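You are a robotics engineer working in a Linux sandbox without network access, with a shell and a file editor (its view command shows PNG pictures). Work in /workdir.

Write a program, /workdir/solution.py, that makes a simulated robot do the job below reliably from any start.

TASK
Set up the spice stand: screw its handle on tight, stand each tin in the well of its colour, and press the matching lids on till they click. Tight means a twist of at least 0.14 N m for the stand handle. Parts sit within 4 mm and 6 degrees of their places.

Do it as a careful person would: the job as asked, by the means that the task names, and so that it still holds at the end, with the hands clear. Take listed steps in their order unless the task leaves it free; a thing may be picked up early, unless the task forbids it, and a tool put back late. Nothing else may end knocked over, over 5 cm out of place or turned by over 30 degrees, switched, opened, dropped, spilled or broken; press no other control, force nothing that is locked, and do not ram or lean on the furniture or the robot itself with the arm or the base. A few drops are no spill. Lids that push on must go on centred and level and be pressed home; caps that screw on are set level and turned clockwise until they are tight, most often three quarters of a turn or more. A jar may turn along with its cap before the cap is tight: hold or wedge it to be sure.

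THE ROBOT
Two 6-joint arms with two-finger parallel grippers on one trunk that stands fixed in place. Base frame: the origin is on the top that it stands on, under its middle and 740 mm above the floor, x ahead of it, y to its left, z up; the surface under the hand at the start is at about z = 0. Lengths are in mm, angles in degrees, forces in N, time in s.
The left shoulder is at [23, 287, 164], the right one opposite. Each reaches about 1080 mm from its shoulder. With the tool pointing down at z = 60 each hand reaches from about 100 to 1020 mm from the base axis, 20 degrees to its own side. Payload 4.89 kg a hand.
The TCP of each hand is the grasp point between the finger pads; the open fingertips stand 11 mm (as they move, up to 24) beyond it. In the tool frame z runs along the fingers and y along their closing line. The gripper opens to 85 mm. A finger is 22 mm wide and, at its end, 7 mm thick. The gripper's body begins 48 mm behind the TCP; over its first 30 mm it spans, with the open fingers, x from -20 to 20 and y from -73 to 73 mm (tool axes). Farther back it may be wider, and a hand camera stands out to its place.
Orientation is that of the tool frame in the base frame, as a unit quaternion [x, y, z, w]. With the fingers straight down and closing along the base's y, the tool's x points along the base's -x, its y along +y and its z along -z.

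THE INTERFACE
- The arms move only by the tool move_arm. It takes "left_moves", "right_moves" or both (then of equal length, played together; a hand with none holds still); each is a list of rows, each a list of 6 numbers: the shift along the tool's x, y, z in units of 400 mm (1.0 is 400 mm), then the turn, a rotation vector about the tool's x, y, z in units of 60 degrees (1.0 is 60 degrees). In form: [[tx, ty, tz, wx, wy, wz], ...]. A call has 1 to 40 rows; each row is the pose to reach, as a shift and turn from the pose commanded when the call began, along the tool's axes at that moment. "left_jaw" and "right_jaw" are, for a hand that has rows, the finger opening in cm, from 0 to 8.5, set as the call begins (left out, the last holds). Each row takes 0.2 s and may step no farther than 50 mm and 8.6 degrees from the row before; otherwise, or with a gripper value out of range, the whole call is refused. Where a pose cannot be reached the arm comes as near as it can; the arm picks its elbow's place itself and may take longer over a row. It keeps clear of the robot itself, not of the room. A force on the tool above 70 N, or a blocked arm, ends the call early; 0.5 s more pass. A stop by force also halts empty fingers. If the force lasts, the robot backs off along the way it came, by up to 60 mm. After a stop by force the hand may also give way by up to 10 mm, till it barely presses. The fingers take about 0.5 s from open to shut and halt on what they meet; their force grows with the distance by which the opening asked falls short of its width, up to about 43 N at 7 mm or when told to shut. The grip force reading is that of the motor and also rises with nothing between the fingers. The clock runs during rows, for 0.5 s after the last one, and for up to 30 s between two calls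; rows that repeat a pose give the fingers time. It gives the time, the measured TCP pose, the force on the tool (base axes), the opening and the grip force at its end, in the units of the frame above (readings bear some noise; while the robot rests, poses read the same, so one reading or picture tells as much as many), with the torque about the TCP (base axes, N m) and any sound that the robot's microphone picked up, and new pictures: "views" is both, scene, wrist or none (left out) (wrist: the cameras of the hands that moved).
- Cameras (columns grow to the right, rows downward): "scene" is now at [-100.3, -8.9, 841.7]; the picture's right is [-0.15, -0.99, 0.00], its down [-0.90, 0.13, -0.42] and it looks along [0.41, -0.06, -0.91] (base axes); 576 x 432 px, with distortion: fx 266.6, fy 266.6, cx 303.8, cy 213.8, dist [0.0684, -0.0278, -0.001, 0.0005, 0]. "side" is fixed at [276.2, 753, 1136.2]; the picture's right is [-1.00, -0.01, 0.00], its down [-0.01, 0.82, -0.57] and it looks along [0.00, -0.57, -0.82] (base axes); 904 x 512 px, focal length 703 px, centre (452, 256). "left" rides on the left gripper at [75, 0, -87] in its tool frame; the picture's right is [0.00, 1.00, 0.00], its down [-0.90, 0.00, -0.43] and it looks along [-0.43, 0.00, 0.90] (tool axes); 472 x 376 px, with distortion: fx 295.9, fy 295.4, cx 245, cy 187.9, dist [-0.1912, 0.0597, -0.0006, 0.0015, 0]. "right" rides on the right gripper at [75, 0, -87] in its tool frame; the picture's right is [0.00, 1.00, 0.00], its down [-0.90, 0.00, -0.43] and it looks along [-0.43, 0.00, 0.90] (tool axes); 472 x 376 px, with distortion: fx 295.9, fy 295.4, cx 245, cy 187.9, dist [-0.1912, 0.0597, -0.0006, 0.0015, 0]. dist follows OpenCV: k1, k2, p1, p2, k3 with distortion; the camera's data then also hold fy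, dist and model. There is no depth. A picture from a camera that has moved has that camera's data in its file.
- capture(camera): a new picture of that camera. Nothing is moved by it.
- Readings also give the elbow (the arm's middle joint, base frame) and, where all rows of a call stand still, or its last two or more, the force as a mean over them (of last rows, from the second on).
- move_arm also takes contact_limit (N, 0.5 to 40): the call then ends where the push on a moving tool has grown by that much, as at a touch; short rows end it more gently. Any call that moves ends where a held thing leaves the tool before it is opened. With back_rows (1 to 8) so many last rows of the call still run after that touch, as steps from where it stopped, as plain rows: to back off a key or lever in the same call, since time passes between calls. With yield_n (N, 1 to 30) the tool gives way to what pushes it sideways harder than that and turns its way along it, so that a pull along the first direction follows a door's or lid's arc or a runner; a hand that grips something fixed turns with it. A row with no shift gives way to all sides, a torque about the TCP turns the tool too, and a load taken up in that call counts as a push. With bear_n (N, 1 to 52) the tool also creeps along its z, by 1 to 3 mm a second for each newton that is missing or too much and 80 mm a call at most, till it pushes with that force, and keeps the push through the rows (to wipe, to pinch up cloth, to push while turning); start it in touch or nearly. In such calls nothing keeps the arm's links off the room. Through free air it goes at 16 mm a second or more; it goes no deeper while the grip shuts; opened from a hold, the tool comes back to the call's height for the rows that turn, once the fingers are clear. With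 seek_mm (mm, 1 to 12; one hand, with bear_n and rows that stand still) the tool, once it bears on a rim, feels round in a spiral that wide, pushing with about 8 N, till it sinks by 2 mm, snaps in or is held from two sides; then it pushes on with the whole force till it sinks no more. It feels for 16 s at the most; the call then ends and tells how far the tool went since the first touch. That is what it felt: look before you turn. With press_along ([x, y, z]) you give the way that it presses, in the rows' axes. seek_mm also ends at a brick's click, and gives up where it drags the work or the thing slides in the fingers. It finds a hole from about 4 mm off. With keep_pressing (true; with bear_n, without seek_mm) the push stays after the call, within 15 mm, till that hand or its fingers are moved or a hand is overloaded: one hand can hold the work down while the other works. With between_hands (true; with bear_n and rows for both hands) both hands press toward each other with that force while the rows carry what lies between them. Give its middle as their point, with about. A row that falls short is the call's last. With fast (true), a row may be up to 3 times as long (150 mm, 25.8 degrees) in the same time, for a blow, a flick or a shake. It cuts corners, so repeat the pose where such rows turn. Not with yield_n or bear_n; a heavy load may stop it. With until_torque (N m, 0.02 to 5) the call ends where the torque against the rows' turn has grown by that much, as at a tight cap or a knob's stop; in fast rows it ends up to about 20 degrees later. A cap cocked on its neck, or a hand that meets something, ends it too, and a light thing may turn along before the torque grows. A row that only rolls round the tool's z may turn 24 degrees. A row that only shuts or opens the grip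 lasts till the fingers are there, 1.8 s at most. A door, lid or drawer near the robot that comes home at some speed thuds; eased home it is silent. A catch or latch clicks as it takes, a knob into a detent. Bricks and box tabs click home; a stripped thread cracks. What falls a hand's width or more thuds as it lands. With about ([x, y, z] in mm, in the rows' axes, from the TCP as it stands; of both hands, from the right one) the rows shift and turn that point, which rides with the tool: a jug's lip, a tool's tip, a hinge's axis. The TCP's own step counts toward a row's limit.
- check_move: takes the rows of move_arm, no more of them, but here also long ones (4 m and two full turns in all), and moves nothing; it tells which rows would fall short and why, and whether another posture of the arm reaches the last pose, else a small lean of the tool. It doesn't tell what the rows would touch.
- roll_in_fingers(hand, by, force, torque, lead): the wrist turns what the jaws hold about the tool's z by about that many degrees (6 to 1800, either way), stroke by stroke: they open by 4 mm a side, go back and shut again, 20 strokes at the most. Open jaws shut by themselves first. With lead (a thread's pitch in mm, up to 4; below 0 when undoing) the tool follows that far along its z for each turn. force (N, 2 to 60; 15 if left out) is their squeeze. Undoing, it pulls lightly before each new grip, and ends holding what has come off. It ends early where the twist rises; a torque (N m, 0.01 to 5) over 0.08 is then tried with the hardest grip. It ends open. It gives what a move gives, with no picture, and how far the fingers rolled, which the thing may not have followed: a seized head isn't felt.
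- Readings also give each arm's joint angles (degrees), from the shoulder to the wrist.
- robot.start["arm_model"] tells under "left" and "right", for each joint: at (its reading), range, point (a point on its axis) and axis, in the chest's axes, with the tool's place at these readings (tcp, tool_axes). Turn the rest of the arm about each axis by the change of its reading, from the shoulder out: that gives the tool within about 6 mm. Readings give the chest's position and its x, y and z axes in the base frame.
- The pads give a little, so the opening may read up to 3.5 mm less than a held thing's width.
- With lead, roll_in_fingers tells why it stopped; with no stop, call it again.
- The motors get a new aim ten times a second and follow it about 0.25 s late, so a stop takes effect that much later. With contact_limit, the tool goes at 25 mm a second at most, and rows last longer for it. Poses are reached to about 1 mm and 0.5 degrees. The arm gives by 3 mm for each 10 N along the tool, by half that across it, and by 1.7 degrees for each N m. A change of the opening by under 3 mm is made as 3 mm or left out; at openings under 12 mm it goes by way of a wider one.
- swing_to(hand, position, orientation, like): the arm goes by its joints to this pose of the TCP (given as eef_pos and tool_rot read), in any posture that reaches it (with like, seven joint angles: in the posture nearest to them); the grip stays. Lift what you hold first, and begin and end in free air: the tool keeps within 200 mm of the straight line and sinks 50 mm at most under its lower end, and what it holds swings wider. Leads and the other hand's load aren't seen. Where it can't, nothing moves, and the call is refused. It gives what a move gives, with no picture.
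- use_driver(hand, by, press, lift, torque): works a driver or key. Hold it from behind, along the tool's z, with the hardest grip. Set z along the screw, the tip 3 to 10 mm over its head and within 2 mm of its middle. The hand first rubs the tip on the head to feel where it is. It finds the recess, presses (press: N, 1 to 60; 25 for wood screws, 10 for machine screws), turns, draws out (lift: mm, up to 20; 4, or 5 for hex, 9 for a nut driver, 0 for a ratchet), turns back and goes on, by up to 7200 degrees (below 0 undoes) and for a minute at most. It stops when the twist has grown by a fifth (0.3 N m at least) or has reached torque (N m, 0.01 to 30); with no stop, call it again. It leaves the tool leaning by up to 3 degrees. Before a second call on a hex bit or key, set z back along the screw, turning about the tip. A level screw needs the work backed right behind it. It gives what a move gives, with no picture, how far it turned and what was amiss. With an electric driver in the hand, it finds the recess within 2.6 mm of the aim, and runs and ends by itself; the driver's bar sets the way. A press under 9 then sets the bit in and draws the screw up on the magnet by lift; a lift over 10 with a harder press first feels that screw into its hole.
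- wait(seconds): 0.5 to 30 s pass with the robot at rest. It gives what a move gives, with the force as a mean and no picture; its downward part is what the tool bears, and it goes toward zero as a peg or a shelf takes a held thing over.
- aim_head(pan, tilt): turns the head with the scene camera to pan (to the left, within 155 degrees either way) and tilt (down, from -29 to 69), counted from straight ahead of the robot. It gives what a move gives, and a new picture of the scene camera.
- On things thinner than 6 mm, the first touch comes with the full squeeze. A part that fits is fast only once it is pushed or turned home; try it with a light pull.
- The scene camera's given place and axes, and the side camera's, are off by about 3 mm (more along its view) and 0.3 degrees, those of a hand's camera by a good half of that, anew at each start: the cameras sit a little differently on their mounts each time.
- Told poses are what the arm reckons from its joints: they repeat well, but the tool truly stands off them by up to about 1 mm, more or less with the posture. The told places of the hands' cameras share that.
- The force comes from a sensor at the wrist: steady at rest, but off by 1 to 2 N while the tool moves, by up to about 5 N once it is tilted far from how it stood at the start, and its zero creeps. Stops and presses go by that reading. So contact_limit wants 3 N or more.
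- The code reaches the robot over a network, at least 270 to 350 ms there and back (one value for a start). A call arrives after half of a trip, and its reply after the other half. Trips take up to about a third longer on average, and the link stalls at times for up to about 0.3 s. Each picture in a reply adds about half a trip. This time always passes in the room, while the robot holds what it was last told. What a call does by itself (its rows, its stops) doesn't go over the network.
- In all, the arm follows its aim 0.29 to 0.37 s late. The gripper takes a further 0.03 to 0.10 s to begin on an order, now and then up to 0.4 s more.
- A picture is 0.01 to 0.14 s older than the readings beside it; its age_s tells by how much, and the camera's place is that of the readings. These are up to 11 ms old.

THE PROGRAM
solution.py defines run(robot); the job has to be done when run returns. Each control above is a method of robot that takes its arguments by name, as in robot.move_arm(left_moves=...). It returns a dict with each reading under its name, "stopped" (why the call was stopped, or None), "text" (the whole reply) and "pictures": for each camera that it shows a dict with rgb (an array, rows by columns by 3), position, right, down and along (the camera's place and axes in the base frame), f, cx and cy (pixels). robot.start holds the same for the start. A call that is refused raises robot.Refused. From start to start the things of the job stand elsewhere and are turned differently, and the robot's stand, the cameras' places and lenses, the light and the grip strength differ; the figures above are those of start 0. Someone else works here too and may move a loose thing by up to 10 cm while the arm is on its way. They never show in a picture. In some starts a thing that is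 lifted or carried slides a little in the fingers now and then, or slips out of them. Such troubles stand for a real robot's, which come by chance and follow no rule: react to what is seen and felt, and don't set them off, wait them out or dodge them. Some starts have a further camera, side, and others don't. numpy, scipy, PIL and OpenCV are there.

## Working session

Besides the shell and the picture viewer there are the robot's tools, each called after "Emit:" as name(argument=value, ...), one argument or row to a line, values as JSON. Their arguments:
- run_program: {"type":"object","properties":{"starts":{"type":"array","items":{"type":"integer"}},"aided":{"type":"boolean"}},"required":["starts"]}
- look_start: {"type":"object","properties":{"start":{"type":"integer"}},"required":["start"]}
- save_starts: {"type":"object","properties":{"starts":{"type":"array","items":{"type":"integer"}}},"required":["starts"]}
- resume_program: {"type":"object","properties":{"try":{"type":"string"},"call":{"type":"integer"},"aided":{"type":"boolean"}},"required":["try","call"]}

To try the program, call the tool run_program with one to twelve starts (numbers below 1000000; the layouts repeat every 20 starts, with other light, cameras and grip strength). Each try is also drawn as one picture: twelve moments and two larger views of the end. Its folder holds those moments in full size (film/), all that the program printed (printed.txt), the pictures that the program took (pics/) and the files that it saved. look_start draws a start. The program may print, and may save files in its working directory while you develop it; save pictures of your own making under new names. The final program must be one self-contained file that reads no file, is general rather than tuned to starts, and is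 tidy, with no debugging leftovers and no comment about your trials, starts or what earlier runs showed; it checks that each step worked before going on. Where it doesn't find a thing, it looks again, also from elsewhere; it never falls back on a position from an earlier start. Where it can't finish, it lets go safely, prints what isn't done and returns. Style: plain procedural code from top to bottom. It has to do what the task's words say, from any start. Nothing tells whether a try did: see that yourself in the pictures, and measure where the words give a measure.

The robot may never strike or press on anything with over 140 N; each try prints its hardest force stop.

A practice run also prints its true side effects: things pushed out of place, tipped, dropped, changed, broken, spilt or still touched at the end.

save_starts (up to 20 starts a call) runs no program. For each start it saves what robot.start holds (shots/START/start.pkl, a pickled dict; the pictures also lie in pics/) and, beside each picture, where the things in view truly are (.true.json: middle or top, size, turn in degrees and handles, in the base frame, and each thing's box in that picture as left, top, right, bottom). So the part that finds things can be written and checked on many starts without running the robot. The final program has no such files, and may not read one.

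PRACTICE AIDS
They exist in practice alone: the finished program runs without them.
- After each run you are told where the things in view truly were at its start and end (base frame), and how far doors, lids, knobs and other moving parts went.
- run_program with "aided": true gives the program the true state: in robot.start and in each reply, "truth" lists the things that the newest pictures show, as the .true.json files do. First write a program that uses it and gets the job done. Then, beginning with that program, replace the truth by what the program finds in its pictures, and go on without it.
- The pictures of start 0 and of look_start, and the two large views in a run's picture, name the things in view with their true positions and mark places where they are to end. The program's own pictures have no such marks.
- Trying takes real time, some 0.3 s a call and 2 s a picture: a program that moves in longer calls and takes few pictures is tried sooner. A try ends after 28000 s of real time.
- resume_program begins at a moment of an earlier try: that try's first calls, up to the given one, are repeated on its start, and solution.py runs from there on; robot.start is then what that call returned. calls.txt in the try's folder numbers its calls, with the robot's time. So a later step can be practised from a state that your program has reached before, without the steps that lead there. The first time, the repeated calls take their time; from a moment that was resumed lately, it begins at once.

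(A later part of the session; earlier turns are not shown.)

View /workdir/v/a.png

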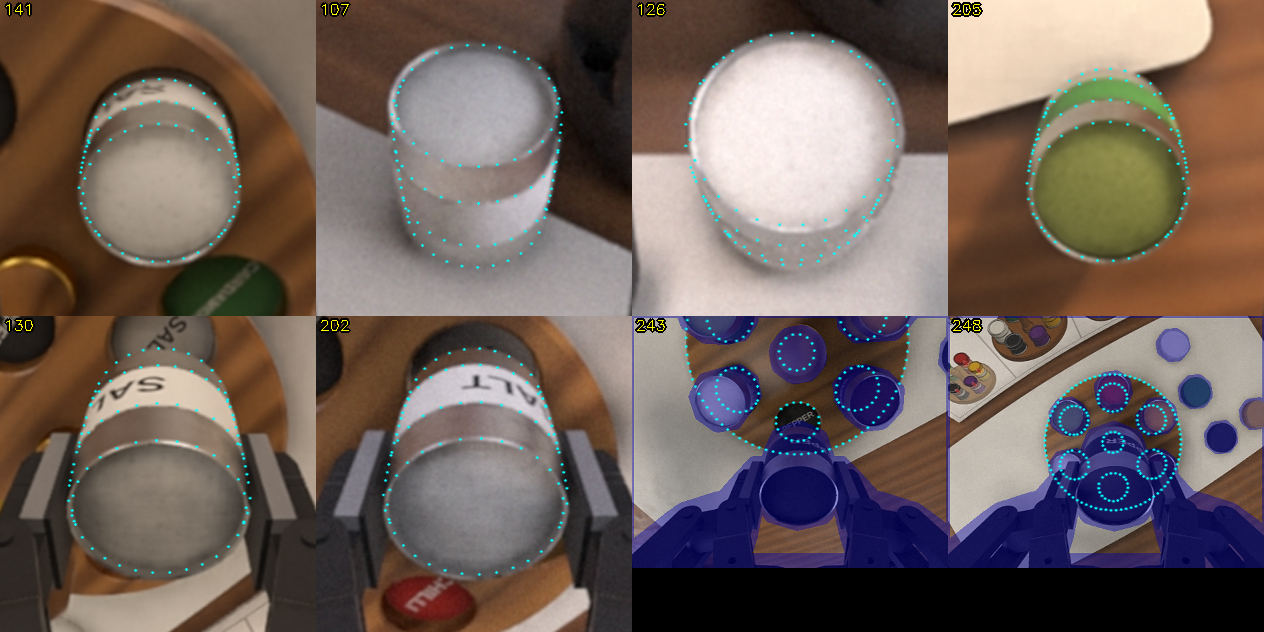

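```bash
cd /workdir && wc -l src/*.py && cat src/10_head.py src/20_arm.py
```

```text
  204 src/10_head.py
  246 src/20_arm.py
  241 src/30_see.py
  354 src/35_find.py
  118 src/40_plan.py
  452 src/50_work.py
   79 src/90_debug.py
   39 src/exp1.py
   28 src/exp2.py
   19 src/run.py
 1780 total
"""Set up the spice stand: handle screwed on tight, tins in their wells, lids pressed home.

Lengths are in mm and angles in degrees. A pose is a 4 x 4 matrix in the base frame. Every part is
round, so its pose is the middle of its foot ('at') and the way its axis points ('axis').
"""
import cv2
import numpy as np
from scipy.optimize import linear_sum_assignment
from scipy.spatial.transform import Rotation

X, Y, Z = np.eye(3)
COLOURS = ('white', 'green', 'red', 'yellow', 'purple', 'black')  # The wells, clockwise.
NAMES = ('handle',) + tuple(colour + ' ' + kind for kind in ('tin', 'lid') for colour in COLOURS)

# The parts: outlines as (height, radius).
OUTLINE = {
    'tin': np.array([(0, 23), (52, 23)], float),
    'lid': np.array([(0, 25.5), (14, 25.5)], float),
    'handle': np.array([(0, 16), (7, 16), (17, 11), (60, 10.8), (69, 14.5), (85, 14.5), (93, 10)], float),
}
HEIGHT = {kind: outline[-1, 0] for kind, outline in OUTLINE.items()}
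RADIUS = {kind: outline[:, 1].max() for kind, outline in OUTLINE.items()}
STAND_RADIUS, STAND_HEIGHT, STUD_HEIGHT = 108.0, 26.0, 40.0
WELL_RING, WELL_RADIUS, WELL_FLOOR = 72.0, 24.7, 12.0
BOARD_HALF, BOARD_TOP = np.array([150.0, 350.0]), 10.0
LEAFLET_HALF, LEAFLET_TOP, LEAFLET_LEAN, LEAFLET_DEPTH = 210.0, 265.0, 134.0, 193.0

# What the cameras see of round things: sections from the foot's middle over the side to the top's middle,
# as (height, radius, whether a line shows there).
SECTION = {
    'tin': [(0.5, 0, 0), (0.5, 22.5, 1), (15.3, 23.1, 1), (38.3, 23, 1), (48.5, 22.6, 0), (52, 21.1, 1), (52, 0, 0)],
    'lid': [(0, 0, 0), (0, 25.3, 1), (12, 25.2, 0), (14, 24.25, 1), (14, 0, 0)],
    'handle': [(0, 0, 0), (0, 16, 1), (7, 16, 1), (17, 11, 0), (45, 9.1, 0), (60, 10.8, 0), (69, 14.2, 0), (85, 14.6, 0),
               (92.6, 9.8, 1), (92.6, 0, 0)],
    'stand': [(1.5, 0, 0), (1.5, 107.7, 0), (21.4, 108, 0), (26, 103, 0), (26, 0, 0)],
    'well': [(26, 27.5, 0), (23.4, 24.35, 0), (13, 23.6, 1), (13, 0, 0)],
    'disc': [(26.3, 20, 0), (26.3, 16.1, 1), (26.3, 0, 0)],
}

# How far a fit may take a thing along and about the x, y and z axes.
SEATED, STANDING = (3, 3, 0.1, 0.001, 0.001, 0.001), (10, 10, 0.01, 0.001, 0.001, 8)
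RESTING, LOOSE = (10, 10, 0.01, 8, 8, 8), (10, 10, 4, 8, 8, 8)

CELL = 4  # The side of a cell in maps of the table.
# Tints as (log of brightness against the board, redness, yellowness), and how much they vary with the light.
PAINT = {'white': (-0.15, 0.01, 0.01), 'green': (-0.95, -0.37, 0.38), 'red': (-1.0, 0.8, 0.04),
         'yellow': (-0.6, 0.23, 0.64), 'purple': (-0.85, 0.26, -0.43), 'black': (-1.22, 0.01, -0.01)}
SPICE = {'white': (0.0, 0.0, -0.01), 'green': (-0.75, -0.09, 0.36), 'red': (-0.85, 0.75, 0.08),
         'yellow': (-0.55, 0.34, 0.62), 'purple': (-1.05, 0.38, -0.07), 'black': (-1.25, 0.05, 0.02)}
STEEL = ((-1.05, 0.19, 0.13), (-0.7, 0.03, 0.02))  # A tin's bottom mirrors the table or the board.
BRASS, TINT_SPREAD = (-0.8, 0.25, 0.5), np.array([0.4, 0.13, 0.13])

# Grips as (height on the part, how far the fingertips reach past it): along the part's axis, and slanted to it.
GRIP_ON_TOP = {'tin': (38, 11), 'lid': (8, 5.5), 'handle': (78, 13)}
GRIP_ASKEW = {'tin': (28, 12), 'lid': (13.5, 1), 'handle': (44, 6)}
# How far a part goes in after passing the rim of its well, its tin or the stud.
ENTRY = {'tin': 14.0, 'lid': 11.0, 'handle': 10.0}
PITCH, THREAD, TIGHT = 1.25, 3.5, 0.3  # mm a turn, mm of thread, N m.

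# The robot.
SIDE = {'left': 1, 'right': -1}
OTHER = {'left': 'right', 'right': 'left'}
SHOULDER = np.array([60.0, 420.0, 163.9])
UPPER_ARM, FOREARM, SIDEWAYS, WRIST, HAND = 425.0, 392.2, 134.0, 100.0, 241.8
CAMERA_AT, CAMERA_LEAN = np.array([75.0, 0.0, -87.4]), 25.48
# Places (x, y to the hand's side, z) and pitches of a hand's camera for the first look at the table.
OVERVIEWS = ((330, 330, 415, 24), (240, 290, 460, 0), (280, 70, 440, 8))
# Where an idle arm waits: (heading, reach, height).
PARKING = {'left': ((25, 360, 290), (110, 380, 290), (-20, 300, 330)),
           'right': ((-20, 360, 290), (15, 300, 330), (-45, 300, 290))}


# ---------------------------------------------------------------- geometry

def unit(v):
    return v / np.maximum(np.linalg.norm(v, axis=-1, keepdims=True), 1e-9)


def dot(a, b):
    return (a * b).sum(-1)


def level_gap(a, b):
    return np.linalg.norm((a - b)[..., :2], axis=-1)


def angle(a, b):
    return np.degrees(np.arccos(np.clip(dot(unit(a), unit(b)), -1, 1)))


def heading(degrees):
    a = np.radians(degrees)
    return np.stack([np.cos(a), np.sin(a), 0 * a], -1)


def shift(v):
    v = np.asarray(v, float)
    pose = np.tile(np.eye(4), v.shape[:-1] + (1, 1))
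    pose[..., :3, 3] = v
    return pose


def turn(axis, degrees):
    vector = np.multiply.outer(np.asarray(degrees, float), axis)
    pose = shift(0 * vector)
    pose[..., :3, :3] = Rotation.from_rotvec(vector, degrees=True).as_matrix()
    return pose


def frame(at, axis):
    """A pose with z along the axis and y level."""
    y = np.cross(Z, axis)
    y = unit(y) if np.linalg.norm(y) > 1e-3 else Y
    pose = shift(at)
    pose[:3, :3] = np.stack([np.cross(y, axis), y, axis], 1)
    return pose


def apply(pose, points):
    return np.asarray(points, float) @ np.swapaxes(pose[..., :3, :3], -1, -2) + pose[..., None, :3, 3]


def difference(a, b):
    """The shift and the rotation vector that lead from pose a to pose b, along the axes of a."""
    d = np.linalg.inv(a) @ b
    return d[..., :3, 3], Rotation.from_matrix(d[..., :3, :3]).as_rotvec(degrees=True)


def middle(part):
    return part['at'] + part['axis'] * HEIGHT[part['kind']] / 2


def top_of(part):
    return part['at'] + part['axis'] * HEIGHT[part['kind']]


def reversed_part(part):
    return dict(part, at=top_of(part), axis=-part['axis'])


def kind_of(name):
    return name.split()[-1]


def moved(pose, part):
    return dict(part, at=apply(pose, [part['at']])[0], axis=pose[:3, :3] @ part['axis'])


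def rod(a, b, radius=0.0, coat=0.0):
    """A solid: the cylinder from a to b with a rounded coat all over it."""
    a, b = np.broadcast_arrays(np.asarray(a, float), np.asarray(b, float))
    half = np.linalg.norm(b - a, axis=-1, keepdims=True) / 2
    return np.concatenate([(a + b) / 2, unit(b - a), half, half * 0 + radius, half * 0 + coat], -1)


def gap_to_rods(points, rods):
    """The distance from each point (..., n, 3) to the nearest of the rods (..., k, 9); negative inside."""
    d = points[..., :, None, :] - rods[..., None, :, :3]
    along = dot(d, rods[..., None, :, 3:6])
    out = np.sqrt(np.maximum(dot(d, d) - along ** 2, 0)) - rods[..., None, :, 7]
    along = np.abs(along) - rods[..., None, :, 6]
    gap = np.minimum(np.maximum(along, out), 0) + np.hypot(np.maximum(along, 0), np.maximum(out, 0))
    return (gap - rods[..., None, :, 8]).min(-1)


def part_rods(part, coat=0.0):
    outline = OUTLINE[part['kind']]
    return [rod(part['at'] + part['axis'] * h0, part['at'] + part['axis'] * h1, max(r0, r1), coat)
            for (h0, r0), (h1, r1) in zip(outline, outline[1:])]


def in_plan(thing, points):
    """Points in the axes of the stand, the board or the leaflet."""
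    return (np.asarray(points, float) - thing['at']) @ turn(Z, thing['yaw'])[:3, :3]


def well(stand, colour):
    """The middle of a well's floor."""
    return stand['at'] + WELL_RING * heading(stand['yaw'] - 60 * COLOURS.index(colour)) + WELL_FLOOR * Z


def gap_to_board(board, points):
    """The level distance to the board's edge; negative over the board."""
    return (np.abs(in_plan(board, points)[..., :2]) - BOARD_HALF).max(-1)


def ground(job, points):
    """The height of whatever lies under the points: the table, the board, the stand, or a part on the stand."""
    level = np.where(gap_to_board(job['board'], points) < 0, BOARD_TOP, 0.0)
    if job['stand'] and (level_gap(points, job['stand']['at']) < STAND_RADIUS).any():
        discs = [(job['stand']['at'] + STAND_HEIGHT * Z, STAND_RADIUS)]
        discs += [(well(job['stand'], colour), WELL_RADIUS) for colour in COLOURS]
        discs += [(top_of(job['parts'][name]), RADIUS[kind_of(name)]) for name in NAMES if name in job['placed']]
        for top, radius in discs:
            level = np.where(level_gap(points, top) < radius, top[2], level)
    return level


def gap_to_leaflet(leaflet, points):
    x, y, z = np.moveaxis(in_plan(leaflet, points), -1, 0)
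    front = (z * LEAFLET_LEAN - x * LEAFLET_TOP) / np.hypot(LEAFLET_LEAN, LEAFLET_TOP)
    return np.maximum.reduce([front, np.abs(y) - leaflet['half'], z - LEAFLET_TOP])


# ---------------------------------------------------------------- the arms

def joints_for(hand, poses):
    """Heading, shoulder, elbow, wrist pitch, wrist bend and roll (radians) for tool poses; nan where out of range."""
    side = SIDE[hand]
    x, z = poses[..., :3, 0], poses[..., :3, 2]
    wrist = poses[..., :3, 3] - HAND * z - SHOULDER * [1, side, 1]
    with np.errstate(invalid='ignore'):
        swing = np.arctan2(wrist[..., 1], wrist[..., 0]) + side * np.arcsin(SIDEWAYS / np.hypot(wrist[..., 0], wrist[..., 1]))
        ahead = heading(np.degrees(swing))
        across = np.cross(Z, ahead)
        link = unit(np.cross(z, across))
        out, up = dot(wrist - WRIST * link, ahead), (wrist - WRIST * link)[..., 2]
        elbow = np.arccos((out ** 2 + up ** 2 - UPPER_ARM ** 2 - FOREARM ** 2) / (2 * UPPER_ARM * FOREARM))
        shoulder = np.arctan2(out, up) - np.arctan2(FOREARM * np.sin(elbow), UPPER_ARM + FOREARM * np.cos(elbow))
        pitch = np.arctan2(-link[..., 2], dot(link, ahead))
        bend = np.arcsin(dot(z, across))
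        roll = np.arctan2(dot(x, np.cross(link, z)), -dot(x, link))
    joints = np.stack([swing, shoulder, elbow, pitch, bend, roll], -1)
    limited = np.degrees(np.stack([swing, shoulder, elbow, shoulder + elbow - pitch, bend, roll], -1))
    good = ((limited > [-165, -90, 15, -60, -68, -171]) & (limited < [165, 105, 161, 265, 68, 171])).all(-1)
    return np.where(good[..., None], joints, np.nan)


def arm_chain(hand, joints):
    """The tool poses for these joints, and the arm's links as rods from the foot to the wrist."""
    swing, shoulder, elbow, pitch, bend, roll = (joints[..., k, None] for k in range(6))
    ahead = heading(np.degrees(swing[..., 0]))
    across = np.cross(Z, ahead)
    inward = -SIDE[hand] * across
    base = SHOULDER * [1, SIDE[hand], 1] + 0 * ahead
    knee = base + UPPER_ARM * (np.sin(shoulder) * ahead + np.cos(shoulder) * Z)
    first = knee + FOREARM * (np.sin(shoulder + elbow) * ahead + np.cos(shoulder + elbow) * Z)
    second = first + SIDEWAYS * inward
    link = np.cos(pitch) * ahead - np.sin(pitch) * Z
    third = second + WRIST * link
    z = np.cos(bend) * np.cross(across, link) + np.sin(bend) * across
    x = np.sin(roll) * np.cross(link, z) - np.cos(roll) * link
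    poses = shift(third + HAND * z)
    poses[..., :3, :3] = np.stack([x, np.cross(z, x), z], -1)
    links = [(base * [1, 1, 0], base + 15 * Z, 70), (base, base + 150 * inward, 64),
             (base + 138 * inward, knee + 138 * inward, 54), (knee, knee + 150 * inward, 62), (knee, first, 42),
             (first - 20 * inward, second, 43), (second - 20 * link, third, 43), (third - 20 * z, third + 115 * z, 43)]
    return poses, np.stack([rod(a, b, 0, coat) for a, b, coat in links], -2)


def fingertip(opening):
    """How far the fingertips stand beyond the TCP at this opening."""
    return 57.15 * np.sqrt(1 - (opening / 114.3 - 0.094) ** 2) - 32.4


def hand_balls(opening):
    """The gripper and its camera as balls (x, y, z, radius) in the tool frame."""
    y, tip = opening / 2, fingertip(opening)
    finger = [(x, y + out, tip - 1, 1) for x in (-10, 0, 10) for out in (1, 6)]
    finger += [(x, y + 7, tip - back, 7) for x in (-4, 4) for back in (13, 23, 33)]
    finger += [(x, y + out, tip - back, 10) for x in (-8, 8) for out, back in ((10, 46), (24, 55))]
    finger += [(0, y / 2 + 42, tip - 76, 17), (0, 58, tip - 98, 17), (0, 22, -70, 23)]
    body = [(0, 0, -112, 42), (-44, 0, -102, 24), (55, 0, -112, 16), (81, 0, -101, 22)]
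    return np.array(finger + [(x, -out, z, r) for x, out, z, r in finger] + body, float)


def part_balls(part):
    """Balls (x, y, z, radius) that outline a part."""
    ring = heading(np.arange(0, 360, 45))
    points = np.vstack([ring * (r - 2) + Z * np.clip(h, 2, HEIGHT[part['kind']] - 2) for h, r in OUTLINE[part['kind']][[0, -1]]])
    return np.c_[apply(frame(part['at'], part['axis']), points), np.full(len(points), 2.0)]


def arm_rods(hand, pose, opening=85.0):
    """A whole arm as rods, for the other arm to keep clear of."""
    links = arm_chain(hand, joints_for(hand, pose))[1]
    y, tip = opening / 2, fingertip(opening)
    spans = [((0, -52, -75), (0, 52, -75), 26), ((-44, 0, -102), (81, 0, -101), 24),
             ((0, y + 7, tip - 8), (0, y + 18, -45), 15), ((0, -y - 7, tip - 8), (0, -y - 18, -45), 15)]
    return np.vstack([links] + [rod(*apply(pose, [a, b]), 0, coat) for a, b, coat in spans])


def parking_pose(hand, number):
    swing, reach, height = PARKING[hand][number]
    spot = shift(SHOULDER * [1, SIDE[hand], 0]) @ turn(Z, swing) @ shift([reach, -SIDE[hand] * SIDEWAYS, height])
    return spot @ turn(Y, 180)


def fixed_rods(job):
    """The camera post between the arms, and whatever else was seen lying about."""
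    post = [rod((0, 0, 0), (0, 0, 70), 56, 8), rod((-70, 0, 105), (60, 0, 105), 0, 45), rod((-10, 0, 110), (-160, 0, 850), 0, 45)]
    return post + job['clutter']


def stand_rods(job, coat=0.0):
    at = job['stand']['at']
    return [rod(at, at + STAND_HEIGHT * Z, STAND_RADIUS, coat), rod(at, at + STUD_HEIGHT * Z, 4, coat)]


def clearance(job, hand, poses, opening, skip=(), other=None):
    """The least room that the arm has at each of the poses; below 0 it is too near something or can't get there."""
    poses = np.asarray(poses)
    joints = joints_for(hand, poses)
    room = np.full(len(poses), -999.0)
    good = np.flatnonzero(np.isfinite(joints).all(-1))
    things = fixed_rods(job) + (stand_rods(job, 2) if job['stand'] and 'stand' not in skip else [])
    things += [r for name, part in job['parts'].items() if name not in skip for r in part_rods(part, 3)]
    other = arm_rods(OTHER[hand], tool_pose(job, OTHER[hand]) if other is None else other)
    other[:, 8] += 15
    things = np.vstack(things + [other])
    load = job['load'][hand]
    own = hand_balls(opening) if load is None else np.vstack([hand_balls(opening), part_balls(load)])
    for k in range(0, len(good), 200):
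        chunk = good[k:k + 200]
        links = arm_chain(hand, joints[chunk])[1]
        outer = links[:, 4:]
        spine = outer[..., None, :3] + outer[..., None, 3:6] * outer[..., None, 6:7] * np.linspace(-1, 1, 5)[:, None]
        points = np.concatenate([apply(poses[chunk], own[:, :3]), spine.reshape(len(chunk), -1, 3)], 1)
        radii = np.r_[own[:, 3], np.repeat(outer[0, :, 8], 5)]
        x, y, z = np.moveaxis(points - job['board']['at'], -1, 0)
        low, high = points.min((0, 1)), points.max((0, 1))
        near = np.linalg.norm(things[:, :3] - things[:, :3].clip(low, high), axis=1) < things[:, 6:].sum(1) + 80
        near[0] = True
        gaps = np.minimum.reduce([gap_to_rods(points, things[near]), gap_to_leaflet(job['leaflet'], points) - 8,
                                  345 - x, y + 750, np.maximum(70 - x, 648 - z)]) - radii
        beyond = np.r_[:len(own), len(own) + 10:len(radii)]
        gaps[:, beyond] = np.minimum(gaps[:, beyond], gap_to_rods(points[:, beyond], links[:, :3]) - radii[beyond] - 10)
        gaps[:, :len(own)] = np.minimum(gaps[:, :len(own)], gap_to_rods(points[:, :len(own)], links[:, 4:5]) - own[:, 3] - 10)
        above = np.minimum(z, np.maximum(z - BOARD_TOP, gap_to_board(job['board'], points))) - radii * np.where(radii > 12, 1.2, 1)
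        above[:, len(hand_balls(opening)):len(own)] += 4
        above = above.min(-1) - 1.5
        room[chunk] = np.minimum(gaps.min(-1), np.where(above < 0, above, 999))
    return room


# ---------------------------------------------------------------- moving

def tool_pose(job, hand):
    pose = shift(job['now'][hand + '_eef_pos'])
    pose[:3, :3] = Rotation.from_quat(job['now'][hand + '_tool_rot']).as_matrix()
    return pose


def opening_of(job, hand):
    return job['now'][hand + '_gripper_width']


def line(a, b, step=40.0):
    """Poses along the straight way from a to b, a row apart."""
    way, spin = difference(a, b)
    count = int(max(np.linalg.norm(way) / step, np.linalg.norm(spin) / 7.5)) + 1
    share = np.arange(1, count + 1) / count
    return a @ shift(np.outer(share, way)) @ turn(spin, share)


def sweep(hand, a, b):
    """Poses on the way from a to b when the joints turn evenly, a row apart."""
    first, last = joints_for(hand, a), joints_for(hand, b)
    if not np.isfinite(first + last).all():
        return line(a, b)
    poses = arm_chain(hand, np.linspace(first, last, 200))[0]
    way, spin = difference(poses[:-1], poses[1:])
    cost = np.r_[0, np.cumsum(np.maximum(np.linalg.norm(way, axis=1) / 40, np.linalg.norm(spin, axis=1) / 7.5) + 1e-9)]
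    share = np.interp(np.linspace(0, cost[-1], int(cost[-1]) + 2)[1:], cost, np.linspace(0, 1, 200))
    return arm_chain(hand, first + np.outer(share, last - first))[0]


def rows_for(start, poses):
    """Rows for the poses; a turn that passes half a circle goes on the same way round."""
    way, spin = difference(start, np.asarray(poses))
    for k in range(1, len(spin)):
        if np.linalg.norm(spin[k] - spin[k - 1]) > 180:
            spin[k] -= 360 * unit(spin[k])
    return np.c_[way / 400, spin / 60]


def move(job, hand, poses, opening=None, **options):
    """Go through the poses. Returns why the move was stopped, or None."""
    if opening is not None:
        options[hand + '_jaw'] = float(np.clip(opening / 10, 0, 8.5))
    poses = list(poses) + [poses[-1]]
    while poses:
        start = tool_pose(job, hand)
        poses = list(line(start, poses[0]))[:-1] + poses
        rows = rows_for(start, poses[:40])
        rows = rows[np.maximum.accumulate(np.linalg.norm(rows[:, 3:], axis=1)) < 2.5]
        job['now'] = job['robot'].move_arm(**{hand + '_moves': rows.tolist()}, **options)
        job['heard'] += ' ' + str(job['now'].get('heard', ''))
        if job['now']['stopped']:
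            return job['now']['stopped']
        poses = poses[len(rows):]
    return None


def slide(job, hand, goal, step=40.0, **options):
    return move(job, hand, line(tool_pose(job, hand), goal, step), **options)


def set_jaw(job, hand, opening):
    return move(job, hand, [tool_pose(job, hand)], opening)


def is_at(job, hand, goal):
    way, spin = difference(tool_pose(job, hand), goal)
    return np.linalg.norm(way) < 3 and np.linalg.norm(spin) < 2


def route(job, hand, goal, opening, skip=()):
    """The lowest way over to the goal that has room: up, across and down. None if there is none."""
    start = tool_pose(job, hand)
    ends = clearance(job, hand, [start, goal], opening, skip).min()
    best, most = None, min(ends, 0) - 2
    for height, pull in ((0, 0), (130, 0), (170, 0), (220, 0), (280, 0), (340, 0), (280, 0.5), (340, 0.8)):
        a, b = (shift(Z * max(height - pose[2, 3], 0)) @ pose for pose in (start, goal))
        stops = [a, b]
        if pull:
            via = parking_pose(hand, 0)
            via[:3, 3] = (1 - pull) * (a + b)[:3, 3] / 2 + pull * np.array([360, 250 * SIDE[hand], height])
            stops = [a, via, b]
        legs = [sweep(hand, p, q) for p, q in zip(stops, stops[1:])]
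        legs = [line(start, a)] * bool(a[2, 3] > start[2, 3]) + legs + [line(b, goal)] * bool(b[2, 3] > goal[2, 3])
        path = np.concatenate(legs)
        room = clearance(job, hand, path, opening, skip).min()
        if room > most and not falls_short(job, hand, path):
            best, most = path, room
            if room >= min(ends - 1, 25):
                break
    return best


def falls_short(job, hand, path):
    """Ask the robot whether its own body is in the way."""
    some = path[np.unique(np.linspace(0, len(path) - 1, 40).round().astype(int))]
    try:
        reply = job['robot'].check_move(**{hand + '_moves': rows_for(tool_pose(job, hand), some).tolist()})
    except job['robot'].Refused:
        return True
    return 'would fall short' in reply['text']


def travel(job, hand, goal, opening=None, skip=()):
    """Take the hand over to the goal. Returns whether it got there."""
    if is_at(job, hand, goal) and opening is None:
        return True
    path = route(job, hand, goal, max(opening or 0, opening_of(job, hand)), skip)
    if path is None or move(job, hand, path, opening):
        return False
    return is_at(job, hand, goal)
```

```bash
cd /workdir && cat src/30_see.py
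```

```text
# ---------------------------------------------------------------- pictures

def camera_on_tool():
    return shift(CAMERA_AT) @ turn(Y, -CAMERA_LEAN) @ turn(Z, 90)


def view_of(job, hand, picture):
    """A hand camera's picture with what is needed to measure in it."""
    told = shift(picture['position'])
    told[:3, :3] = Rotation.from_matrix(np.stack([picture[k] for k in ('right', 'down', 'along')], 1)).as_matrix()
    rgb = picture['rgb'].astype(np.float32)
    red, green, blue = np.moveaxis(cv2.GaussianBlur(rgb, (0, 0), 0.7), -1, 0)
    light = (red + green + blue) / 3
    tones = np.stack([light, (red - green) / (light + 50), (green - blue) / (light + 50)], -1)
    gx, gy = (cv2.Sobel(tones, cv2.CV_32F, *order) for order in ((1, 0), (0, 1)))
    grain = np.percentile(np.hypot(gx, gy), 35, axis=(0, 1)).astype(np.float32)
    gx, gy = (g / (5 * np.maximum(grain, np.float32([4, 0.015, 0.015]))) for g in (gx, gy))
    slopes = np.concatenate([gx, gy], -1)
    tensor = cv2.GaussianBlur(np.stack([dot(gx, gx) - dot(gy, gy), 2 * dot(gx, gy), dot(slopes, slopes)], -1), (0, 0), 0.6)
    edges = tensor[..., :2] / (cv2.dilate(tensor[..., 2], np.ones((3, 3))) + 0.7)[..., None]
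    view = {'hand': hand, 'told': told, 'pose': told @ job['mount'][hand], 'rgb': rgb, 'slopes': slopes,
            'edges': edges, 'dist': picture['dist'],
            'focal': np.array([picture['f'], picture['fy']]), 'centre': np.array([picture['cx'], picture['cy']]),
            'tool': told @ np.linalg.inv(camera_on_tool()), 'opening': opening_of(job, hand)}
    view['clear'] = np.zeros(rgb.shape[:2], np.uint8)
    view['clear'][3:-3, 3:-3] = 1
    fingers = hand_balls(view['opening'])[:-4] + [0, 0, 0, 2]
    for finger in np.split(fingers, 2):
        for piece in (finger[:14], finger[12:-1]):
            cover(view, view['clear'], apply(view['tool'], piece[:, :3]), piece[:, 3])
    view['clear'][-22:] = 0
    other = arm_rods(OTHER[hand], tool_pose(job, OTHER[hand]))
    own = arm_chain(hand, joints_for(hand, view['tool']))[1][:5]
    for link in np.vstack([other, own, fixed_rods(job)[:3]]):
        if np.isfinite(link).all():
            cover(view, view['clear'], link[:3] + np.outer(np.linspace(-1, 1, 9), link[3:6] * link[6]), link[7] + link[8] + 9)
    return view


def project(view, points):
    p = (points - view['pose'][:3, 3]) @ view['pose'][:3, :3]
    x, y = np.moveaxis(np.clip(p[..., :2] / np.maximum(p[..., 2:], 1e-3), -3, 3), -1, 0)
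    k1, k2, p1, p2, k3 = view['dist']
    r = x * x + y * y
    gain = 1 + r * (k1 + r * (k2 + r * k3)) + 2 * (p1 * y + p2 * x)
    return view['centre'] + view['focal'] * np.stack([x * gain + p2 * r, y * gain + p1 * r], -1)


def sample(image, pixels):
    flat = pixels.reshape(-1, pixels.shape[-2], 2).astype(np.float32)
    return cv2.remap(image, flat, None, cv2.INTER_LINEAR).reshape(pixels.shape[:-1] + image.shape[2:])


def cover(view, mask, centres, radii):
    """Blank the outline of these balls in the mask."""
    ray = unit(centres - view['pose'][:3, 3])
    across = unit(np.cross(ray, view['pose'][:3, 0]))
    ring = heading(np.arange(0, 360, 30))[:, None]
    rim = centres + (ring[..., :1] * across + ring[..., 1:2] * np.cross(ray, across)) * np.reshape(radii, (-1, 1))
    pixels = project(view, rim[:, ray @ view['pose'][:3, 2] > 0.45]).reshape(-1, 2)
    if len(pixels):
        cv2.fillConvexPoly(mask, cv2.convexHull(pixels.round().astype(np.int32)), 0)


def pose_of(thing):
    return frame(thing['at'], thing['axis']) @ turn(Z, thing.get('yaw', 0))


def round_lines(section, eye, step):
    """The lines that a round thing shows from the eye, in its own axes: points, and the stretch of line at each."""
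    h, r, marked = np.array(section, float).T
    side = unit(np.c_[np.diff(r), np.diff(h)])
    far, bearing = np.hypot(eye[0], eye[1]), np.degrees(np.arctan2(eye[1], eye[0]))
    count = int(2 * np.pi * r.max() / step)
    out = heading((np.arange(count) + 0.5) * 360 / count)
    facing = (side[:, 1:] * (out @ eye - r[:-1, None]) - side[:, :1] * (eye[2] - h[:-1, None])) / np.linalg.norm(eye)
    bend = side[:-1, 0] * side[1:, 1] - side[:-1, 1] * side[1:, 0]
    first, second = facing[:-1], facing[1:]
    marks = np.where(bend[:, None] > 0, np.maximum(first, second) > 0, np.minimum(first, second) > 0.03)
    ring, k = np.nonzero((marks & (marked[1:-1, None] > 0)) | ((bend[:, None] > 0) & (first * second < 0)))
    width = np.where(facing < 0, 1, np.minimum(facing * np.hypot(np.diff(r), np.diff(h))[:, None] * 100 / np.linalg.norm(eye), 1))
    apart = (width[ring, k] + width[ring + 1, k]) / 2
    points = [out[k] * r[ring + 1, None] + h[ring + 1, None] * Z]
    lines = [np.cross(Z, out[k]) * (apart * r[ring + 1])[:, None] * 2 * np.pi / count]
    for j in np.flatnonzero(side[:, 1] > 0):
        cosine = (r[j] + side[j, 0] / side[j, 1] * (eye[2] - h[j])) / max(far, 1e-3)
        if abs(cosine) < 1:
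            pieces = int(np.hypot(h[j + 1] - h[j], r[j + 1] - r[j]) / step) + 1
            for way in heading(bearing + np.degrees(np.arccos(cosine)) * np.array([-1, 1])):
                piece = ((r[j + 1] - r[j]) * way + (h[j + 1] - h[j]) * Z) / pieces
                points.append(r[j] * way + h[j] * Z + np.outer(np.arange(pieces) + 0.5, piece))
                lines.append(np.tile(piece, (pieces, 1)))
    return np.vstack(points), np.vstack(lines)


def straight_lines(corners, step):
    points, lines = [], []
    for a, b in zip(corners, corners[1:]):
        pieces = int(np.linalg.norm(b - a) / step) + 1
        points.append(a + np.outer(np.arange(pieces) + 0.5, b - a) / pieces)
        lines.append(np.tile((b - a) / pieces, (pieces, 1)))
    return np.vstack(points), np.vstack(lines)


def lines_of(thing, view, step):
    """The thing's lines in this view: points, the way across the line at each, and the length that each stands for."""
    pose, kind = pose_of(thing), thing['kind']
    eye = (view['pose'][:3, 3] - pose[:3, 3]) @ pose[:3, :3]
    if kind == 'board':
        corners = np.array([(1, 1, 1), (1, -1, 1), (-1, -1, 1), (-1, 1, 1), (1, 1, 1)]) * np.r_[BOARD_HALF, BOARD_TOP]
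        points, lines = straight_lines(corners, step)
    elif kind == 'leaflet':
        corners = np.array([(1, 1, 1), (0, 1, 0), (0, -1, 0), (1, -1, 1)]) * [LEAFLET_LEAN, LEAFLET_HALF, LEAFLET_TOP]
        points, lines = straight_lines(corners, step)
    else:
        points, lines = round_lines(SECTION[kind], eye, step)
    if kind == 'stand':
        for name, offset in [('well', WELL_RING * heading(60 * k)) for k in range(6)] + [('disc', 0)]:
            more = round_lines(SECTION[name], eye - offset, step)
            points, lines = np.vstack([points, more[0] + offset]), np.vstack([lines, more[1]])
    if 'sunk' in thing:
        points, lines = points[points[:, 2] > thing['sunk']], lines[points[:, 2] > thing['sunk']]
    if kind == 'handle':
        h, r, _ = np.array(SECTION[kind]).T
        share = (h - points[:, 2:]) / (eye[2] - points[:, 2:] + 1e-6)
        passing = np.linalg.norm(points[:, None, :2] + share[..., None] * (eye - points)[:, None, :2], axis=-1)
        seen = ~((share > 1e-3) & (passing < r - 0.5)).any(-1)
        points, lines = points[seen], lines[seen]
    across = np.cross(lines, unit(points - eye)) @ pose[:3, :3].T
    return apply(pose, points), unit(across), np.linalg.norm(across, axis=-1)


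def clear_of(view, things):
    """The view with these parts blanked out."""
    clear = view['clear'].copy()
    for part in things:
        balls = part_balls(part)
        cover(view, clear, balls[:, :3], balls[:, 3] + 4)
    return dict(view, clear=clear)


def measure(view, thing, reach):
    """For points on the thing's lines: the way across, pixels a mm, how far off an edge lies (pixels), and its weight."""
    size = np.linalg.norm(thing['at'] - view['pose'][:3, 3]) / view['focal'][0]
    points, across, length = lines_of(thing, view, np.clip(3 * size, 1.5, 5))
    pixels = project(view, points)
    seen = (sample(view['clear'], pixels[None])[0] > 0) if len(points) else []
    points, across, length, pixels = points[seen], across[seen], length[seen], pixels[seen]
    if not len(points):
        return points, across, length, length, length
    normal = project(view, points + across) - pixels
    scale = np.linalg.norm(normal, axis=-1)
    normal = unit(normal)[:, None]
    offsets = np.arange(-reach - 1, reach + 1.1)
    spots = pixels[:, None] + normal * offsets[:, None]
    slopes = sample(view['slopes'], spots)
    over = slopes[..., :3] * normal[..., :1] + slopes[..., 3:] * normal[..., 1:]
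    strength = np.sqrt(np.maximum(2 * dot(over, over) - dot(slopes, slopes), 0))
    before, here, after = strength[:, :-2], strength[:, 1:-1], strength[:, 2:]
    misses = offsets[1:-1] + np.clip((after - before) / (2 * np.maximum(2 * here - before - after, 1e-6)), -0.5, 0.5)
    worth = (here >= before) * (here > after) * sample(view['clear'], spots[:, 1:-1]) * (here / (here + 1)) ** 2
    best = np.arange(len(points)), np.argmax(worth * np.exp(-(misses / (reach + 1)) ** 2), 1)
    return points, across, scale, misses[best], worth[best] * length * scale / 3


def solve(rows, misses, weights, slack, so_far, spread):
    """The change that best removes the misses, wild ones set aside, held back by the slack."""
    change = np.zeros(len(slack))
    hold = 1 / np.square(slack)
    for width in (2, 1.4, 1, 1):
        trust = weights / (1 + ((misses - rows @ change) / (spread * width)) ** 2) ** 2
        change = np.linalg.solve(rows.T @ (rows * trust[:, None]) + np.diag(hold), rows.T @ (trust * misses) - hold * so_far)
    return change


def levers(points, across, scale, pose):
    """How many pixels each point moves across its line for a mm along, or a degree about, each axis of the pose."""
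    spin = np.radians(np.cross(points - pose[:3, 3], across))
    return np.c_[across @ pose[:3, :3], spin @ pose[:3, :3]] * scale[:, None]


def nudged(thing, pivot, change):
    motion = pivot @ shift(change[:3]) @ turn(change[3:], 1.0) @ np.linalg.inv(pivot)
    if 'yaw' in thing:
        return dict(thing, at=apply(motion, [thing['at']])[0], yaw=thing['yaw'] + change[5])
    return moved(motion, thing)


def fit(thing, views, slack, reaches=(5, 3, 2, 2), axes=np.eye(4)):
    """Shift and turn the thing till its lines lie on the pictures' edges. Slack: how far it may go along and about the axes."""
    so_far = np.zeros(6)
    for reach in reaches:
        pivot = axes.copy()
        pivot[:3, 3] = middle(thing) if thing['kind'] in HEIGHT else thing['at']
        points, across, scale, misses, weights = map(np.concatenate, zip(*(measure(view, thing, reach) for view in views)))
        change = solve(levers(points, across, scale, pivot), misses, weights, slack, so_far, 0.4 * reach)
        so_far += change
        thing = nudged(thing, pivot, change)
    return thing


def calibrate(job, hand, views):
    """Find how the camera sits on this hand, from views of the stand with the hand turned different ways."""
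    stand, so_far = job['stand'], np.zeros(12)
    for reach in (8, 6, 4, 3, 2, 2, 2):
        rows, misses, weights = [], [], []
        for view in views:
            points, across, scale, miss, weight = measure(view, stand, reach)
            rows.append(np.c_[levers(points, across, scale, shift(stand['at'])), -levers(points, across, scale, view['pose'])])
            misses.append(miss)
            weights.append(weight)
        slack = [20, 20, 0.01, 0.001, 0.001, 5, 1.5, 1.5, 3, 0.2, 0.2, 0.2]
        change = solve(np.vstack(rows), np.concatenate(misses), np.concatenate(weights), slack, so_far, 0.4 * reach)
        so_far += change
        stand = nudged(stand, shift(stand['at']), change[:6])
        job['mount'][hand] = job['mount'][hand] @ shift(change[6:9]) @ turn(change[9:], 1.0)
        for view in views:
            view['pose'] = view['told'] @ job['mount'][hand]
    return stand


def colour_at(views, points, normals):
    """The middle colour, with the board's as 1, of those of the points that face a camera; None if too few do."""
    colours = []
    for view in views:
        pixels = project(view, points)[None]
        facing = dot(unit(view['pose'][:3, 3] - points), normals) > 0.3
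        colours.append(sample(view['rgb'], pixels)[facing & (sample(view['clear'], pixels) > 0)] / view['white'])
    colours = np.vstack(colours)
    return np.median(colours, 0) if len(colours) > 8 else None


def side_colour(part, views, heights):
    out = np.tile(heading(np.arange(0, 360, 10)), (len(heights), 1))
    points = out * RADIUS[part['kind']] + np.repeat(heights, 36)[:, None] * Z
    return colour_at(views, apply(pose_of(part), points), out @ pose_of(part)[:3, :3].T)


def face_colour(at, normal, views, radius=17):
    points = np.vstack([heading(np.arange(0, 360, 20)) * radius * share for share in (0.4, 0.7, 1)])
    return colour_at(views, apply(frame(at, normal), points), normal)
```

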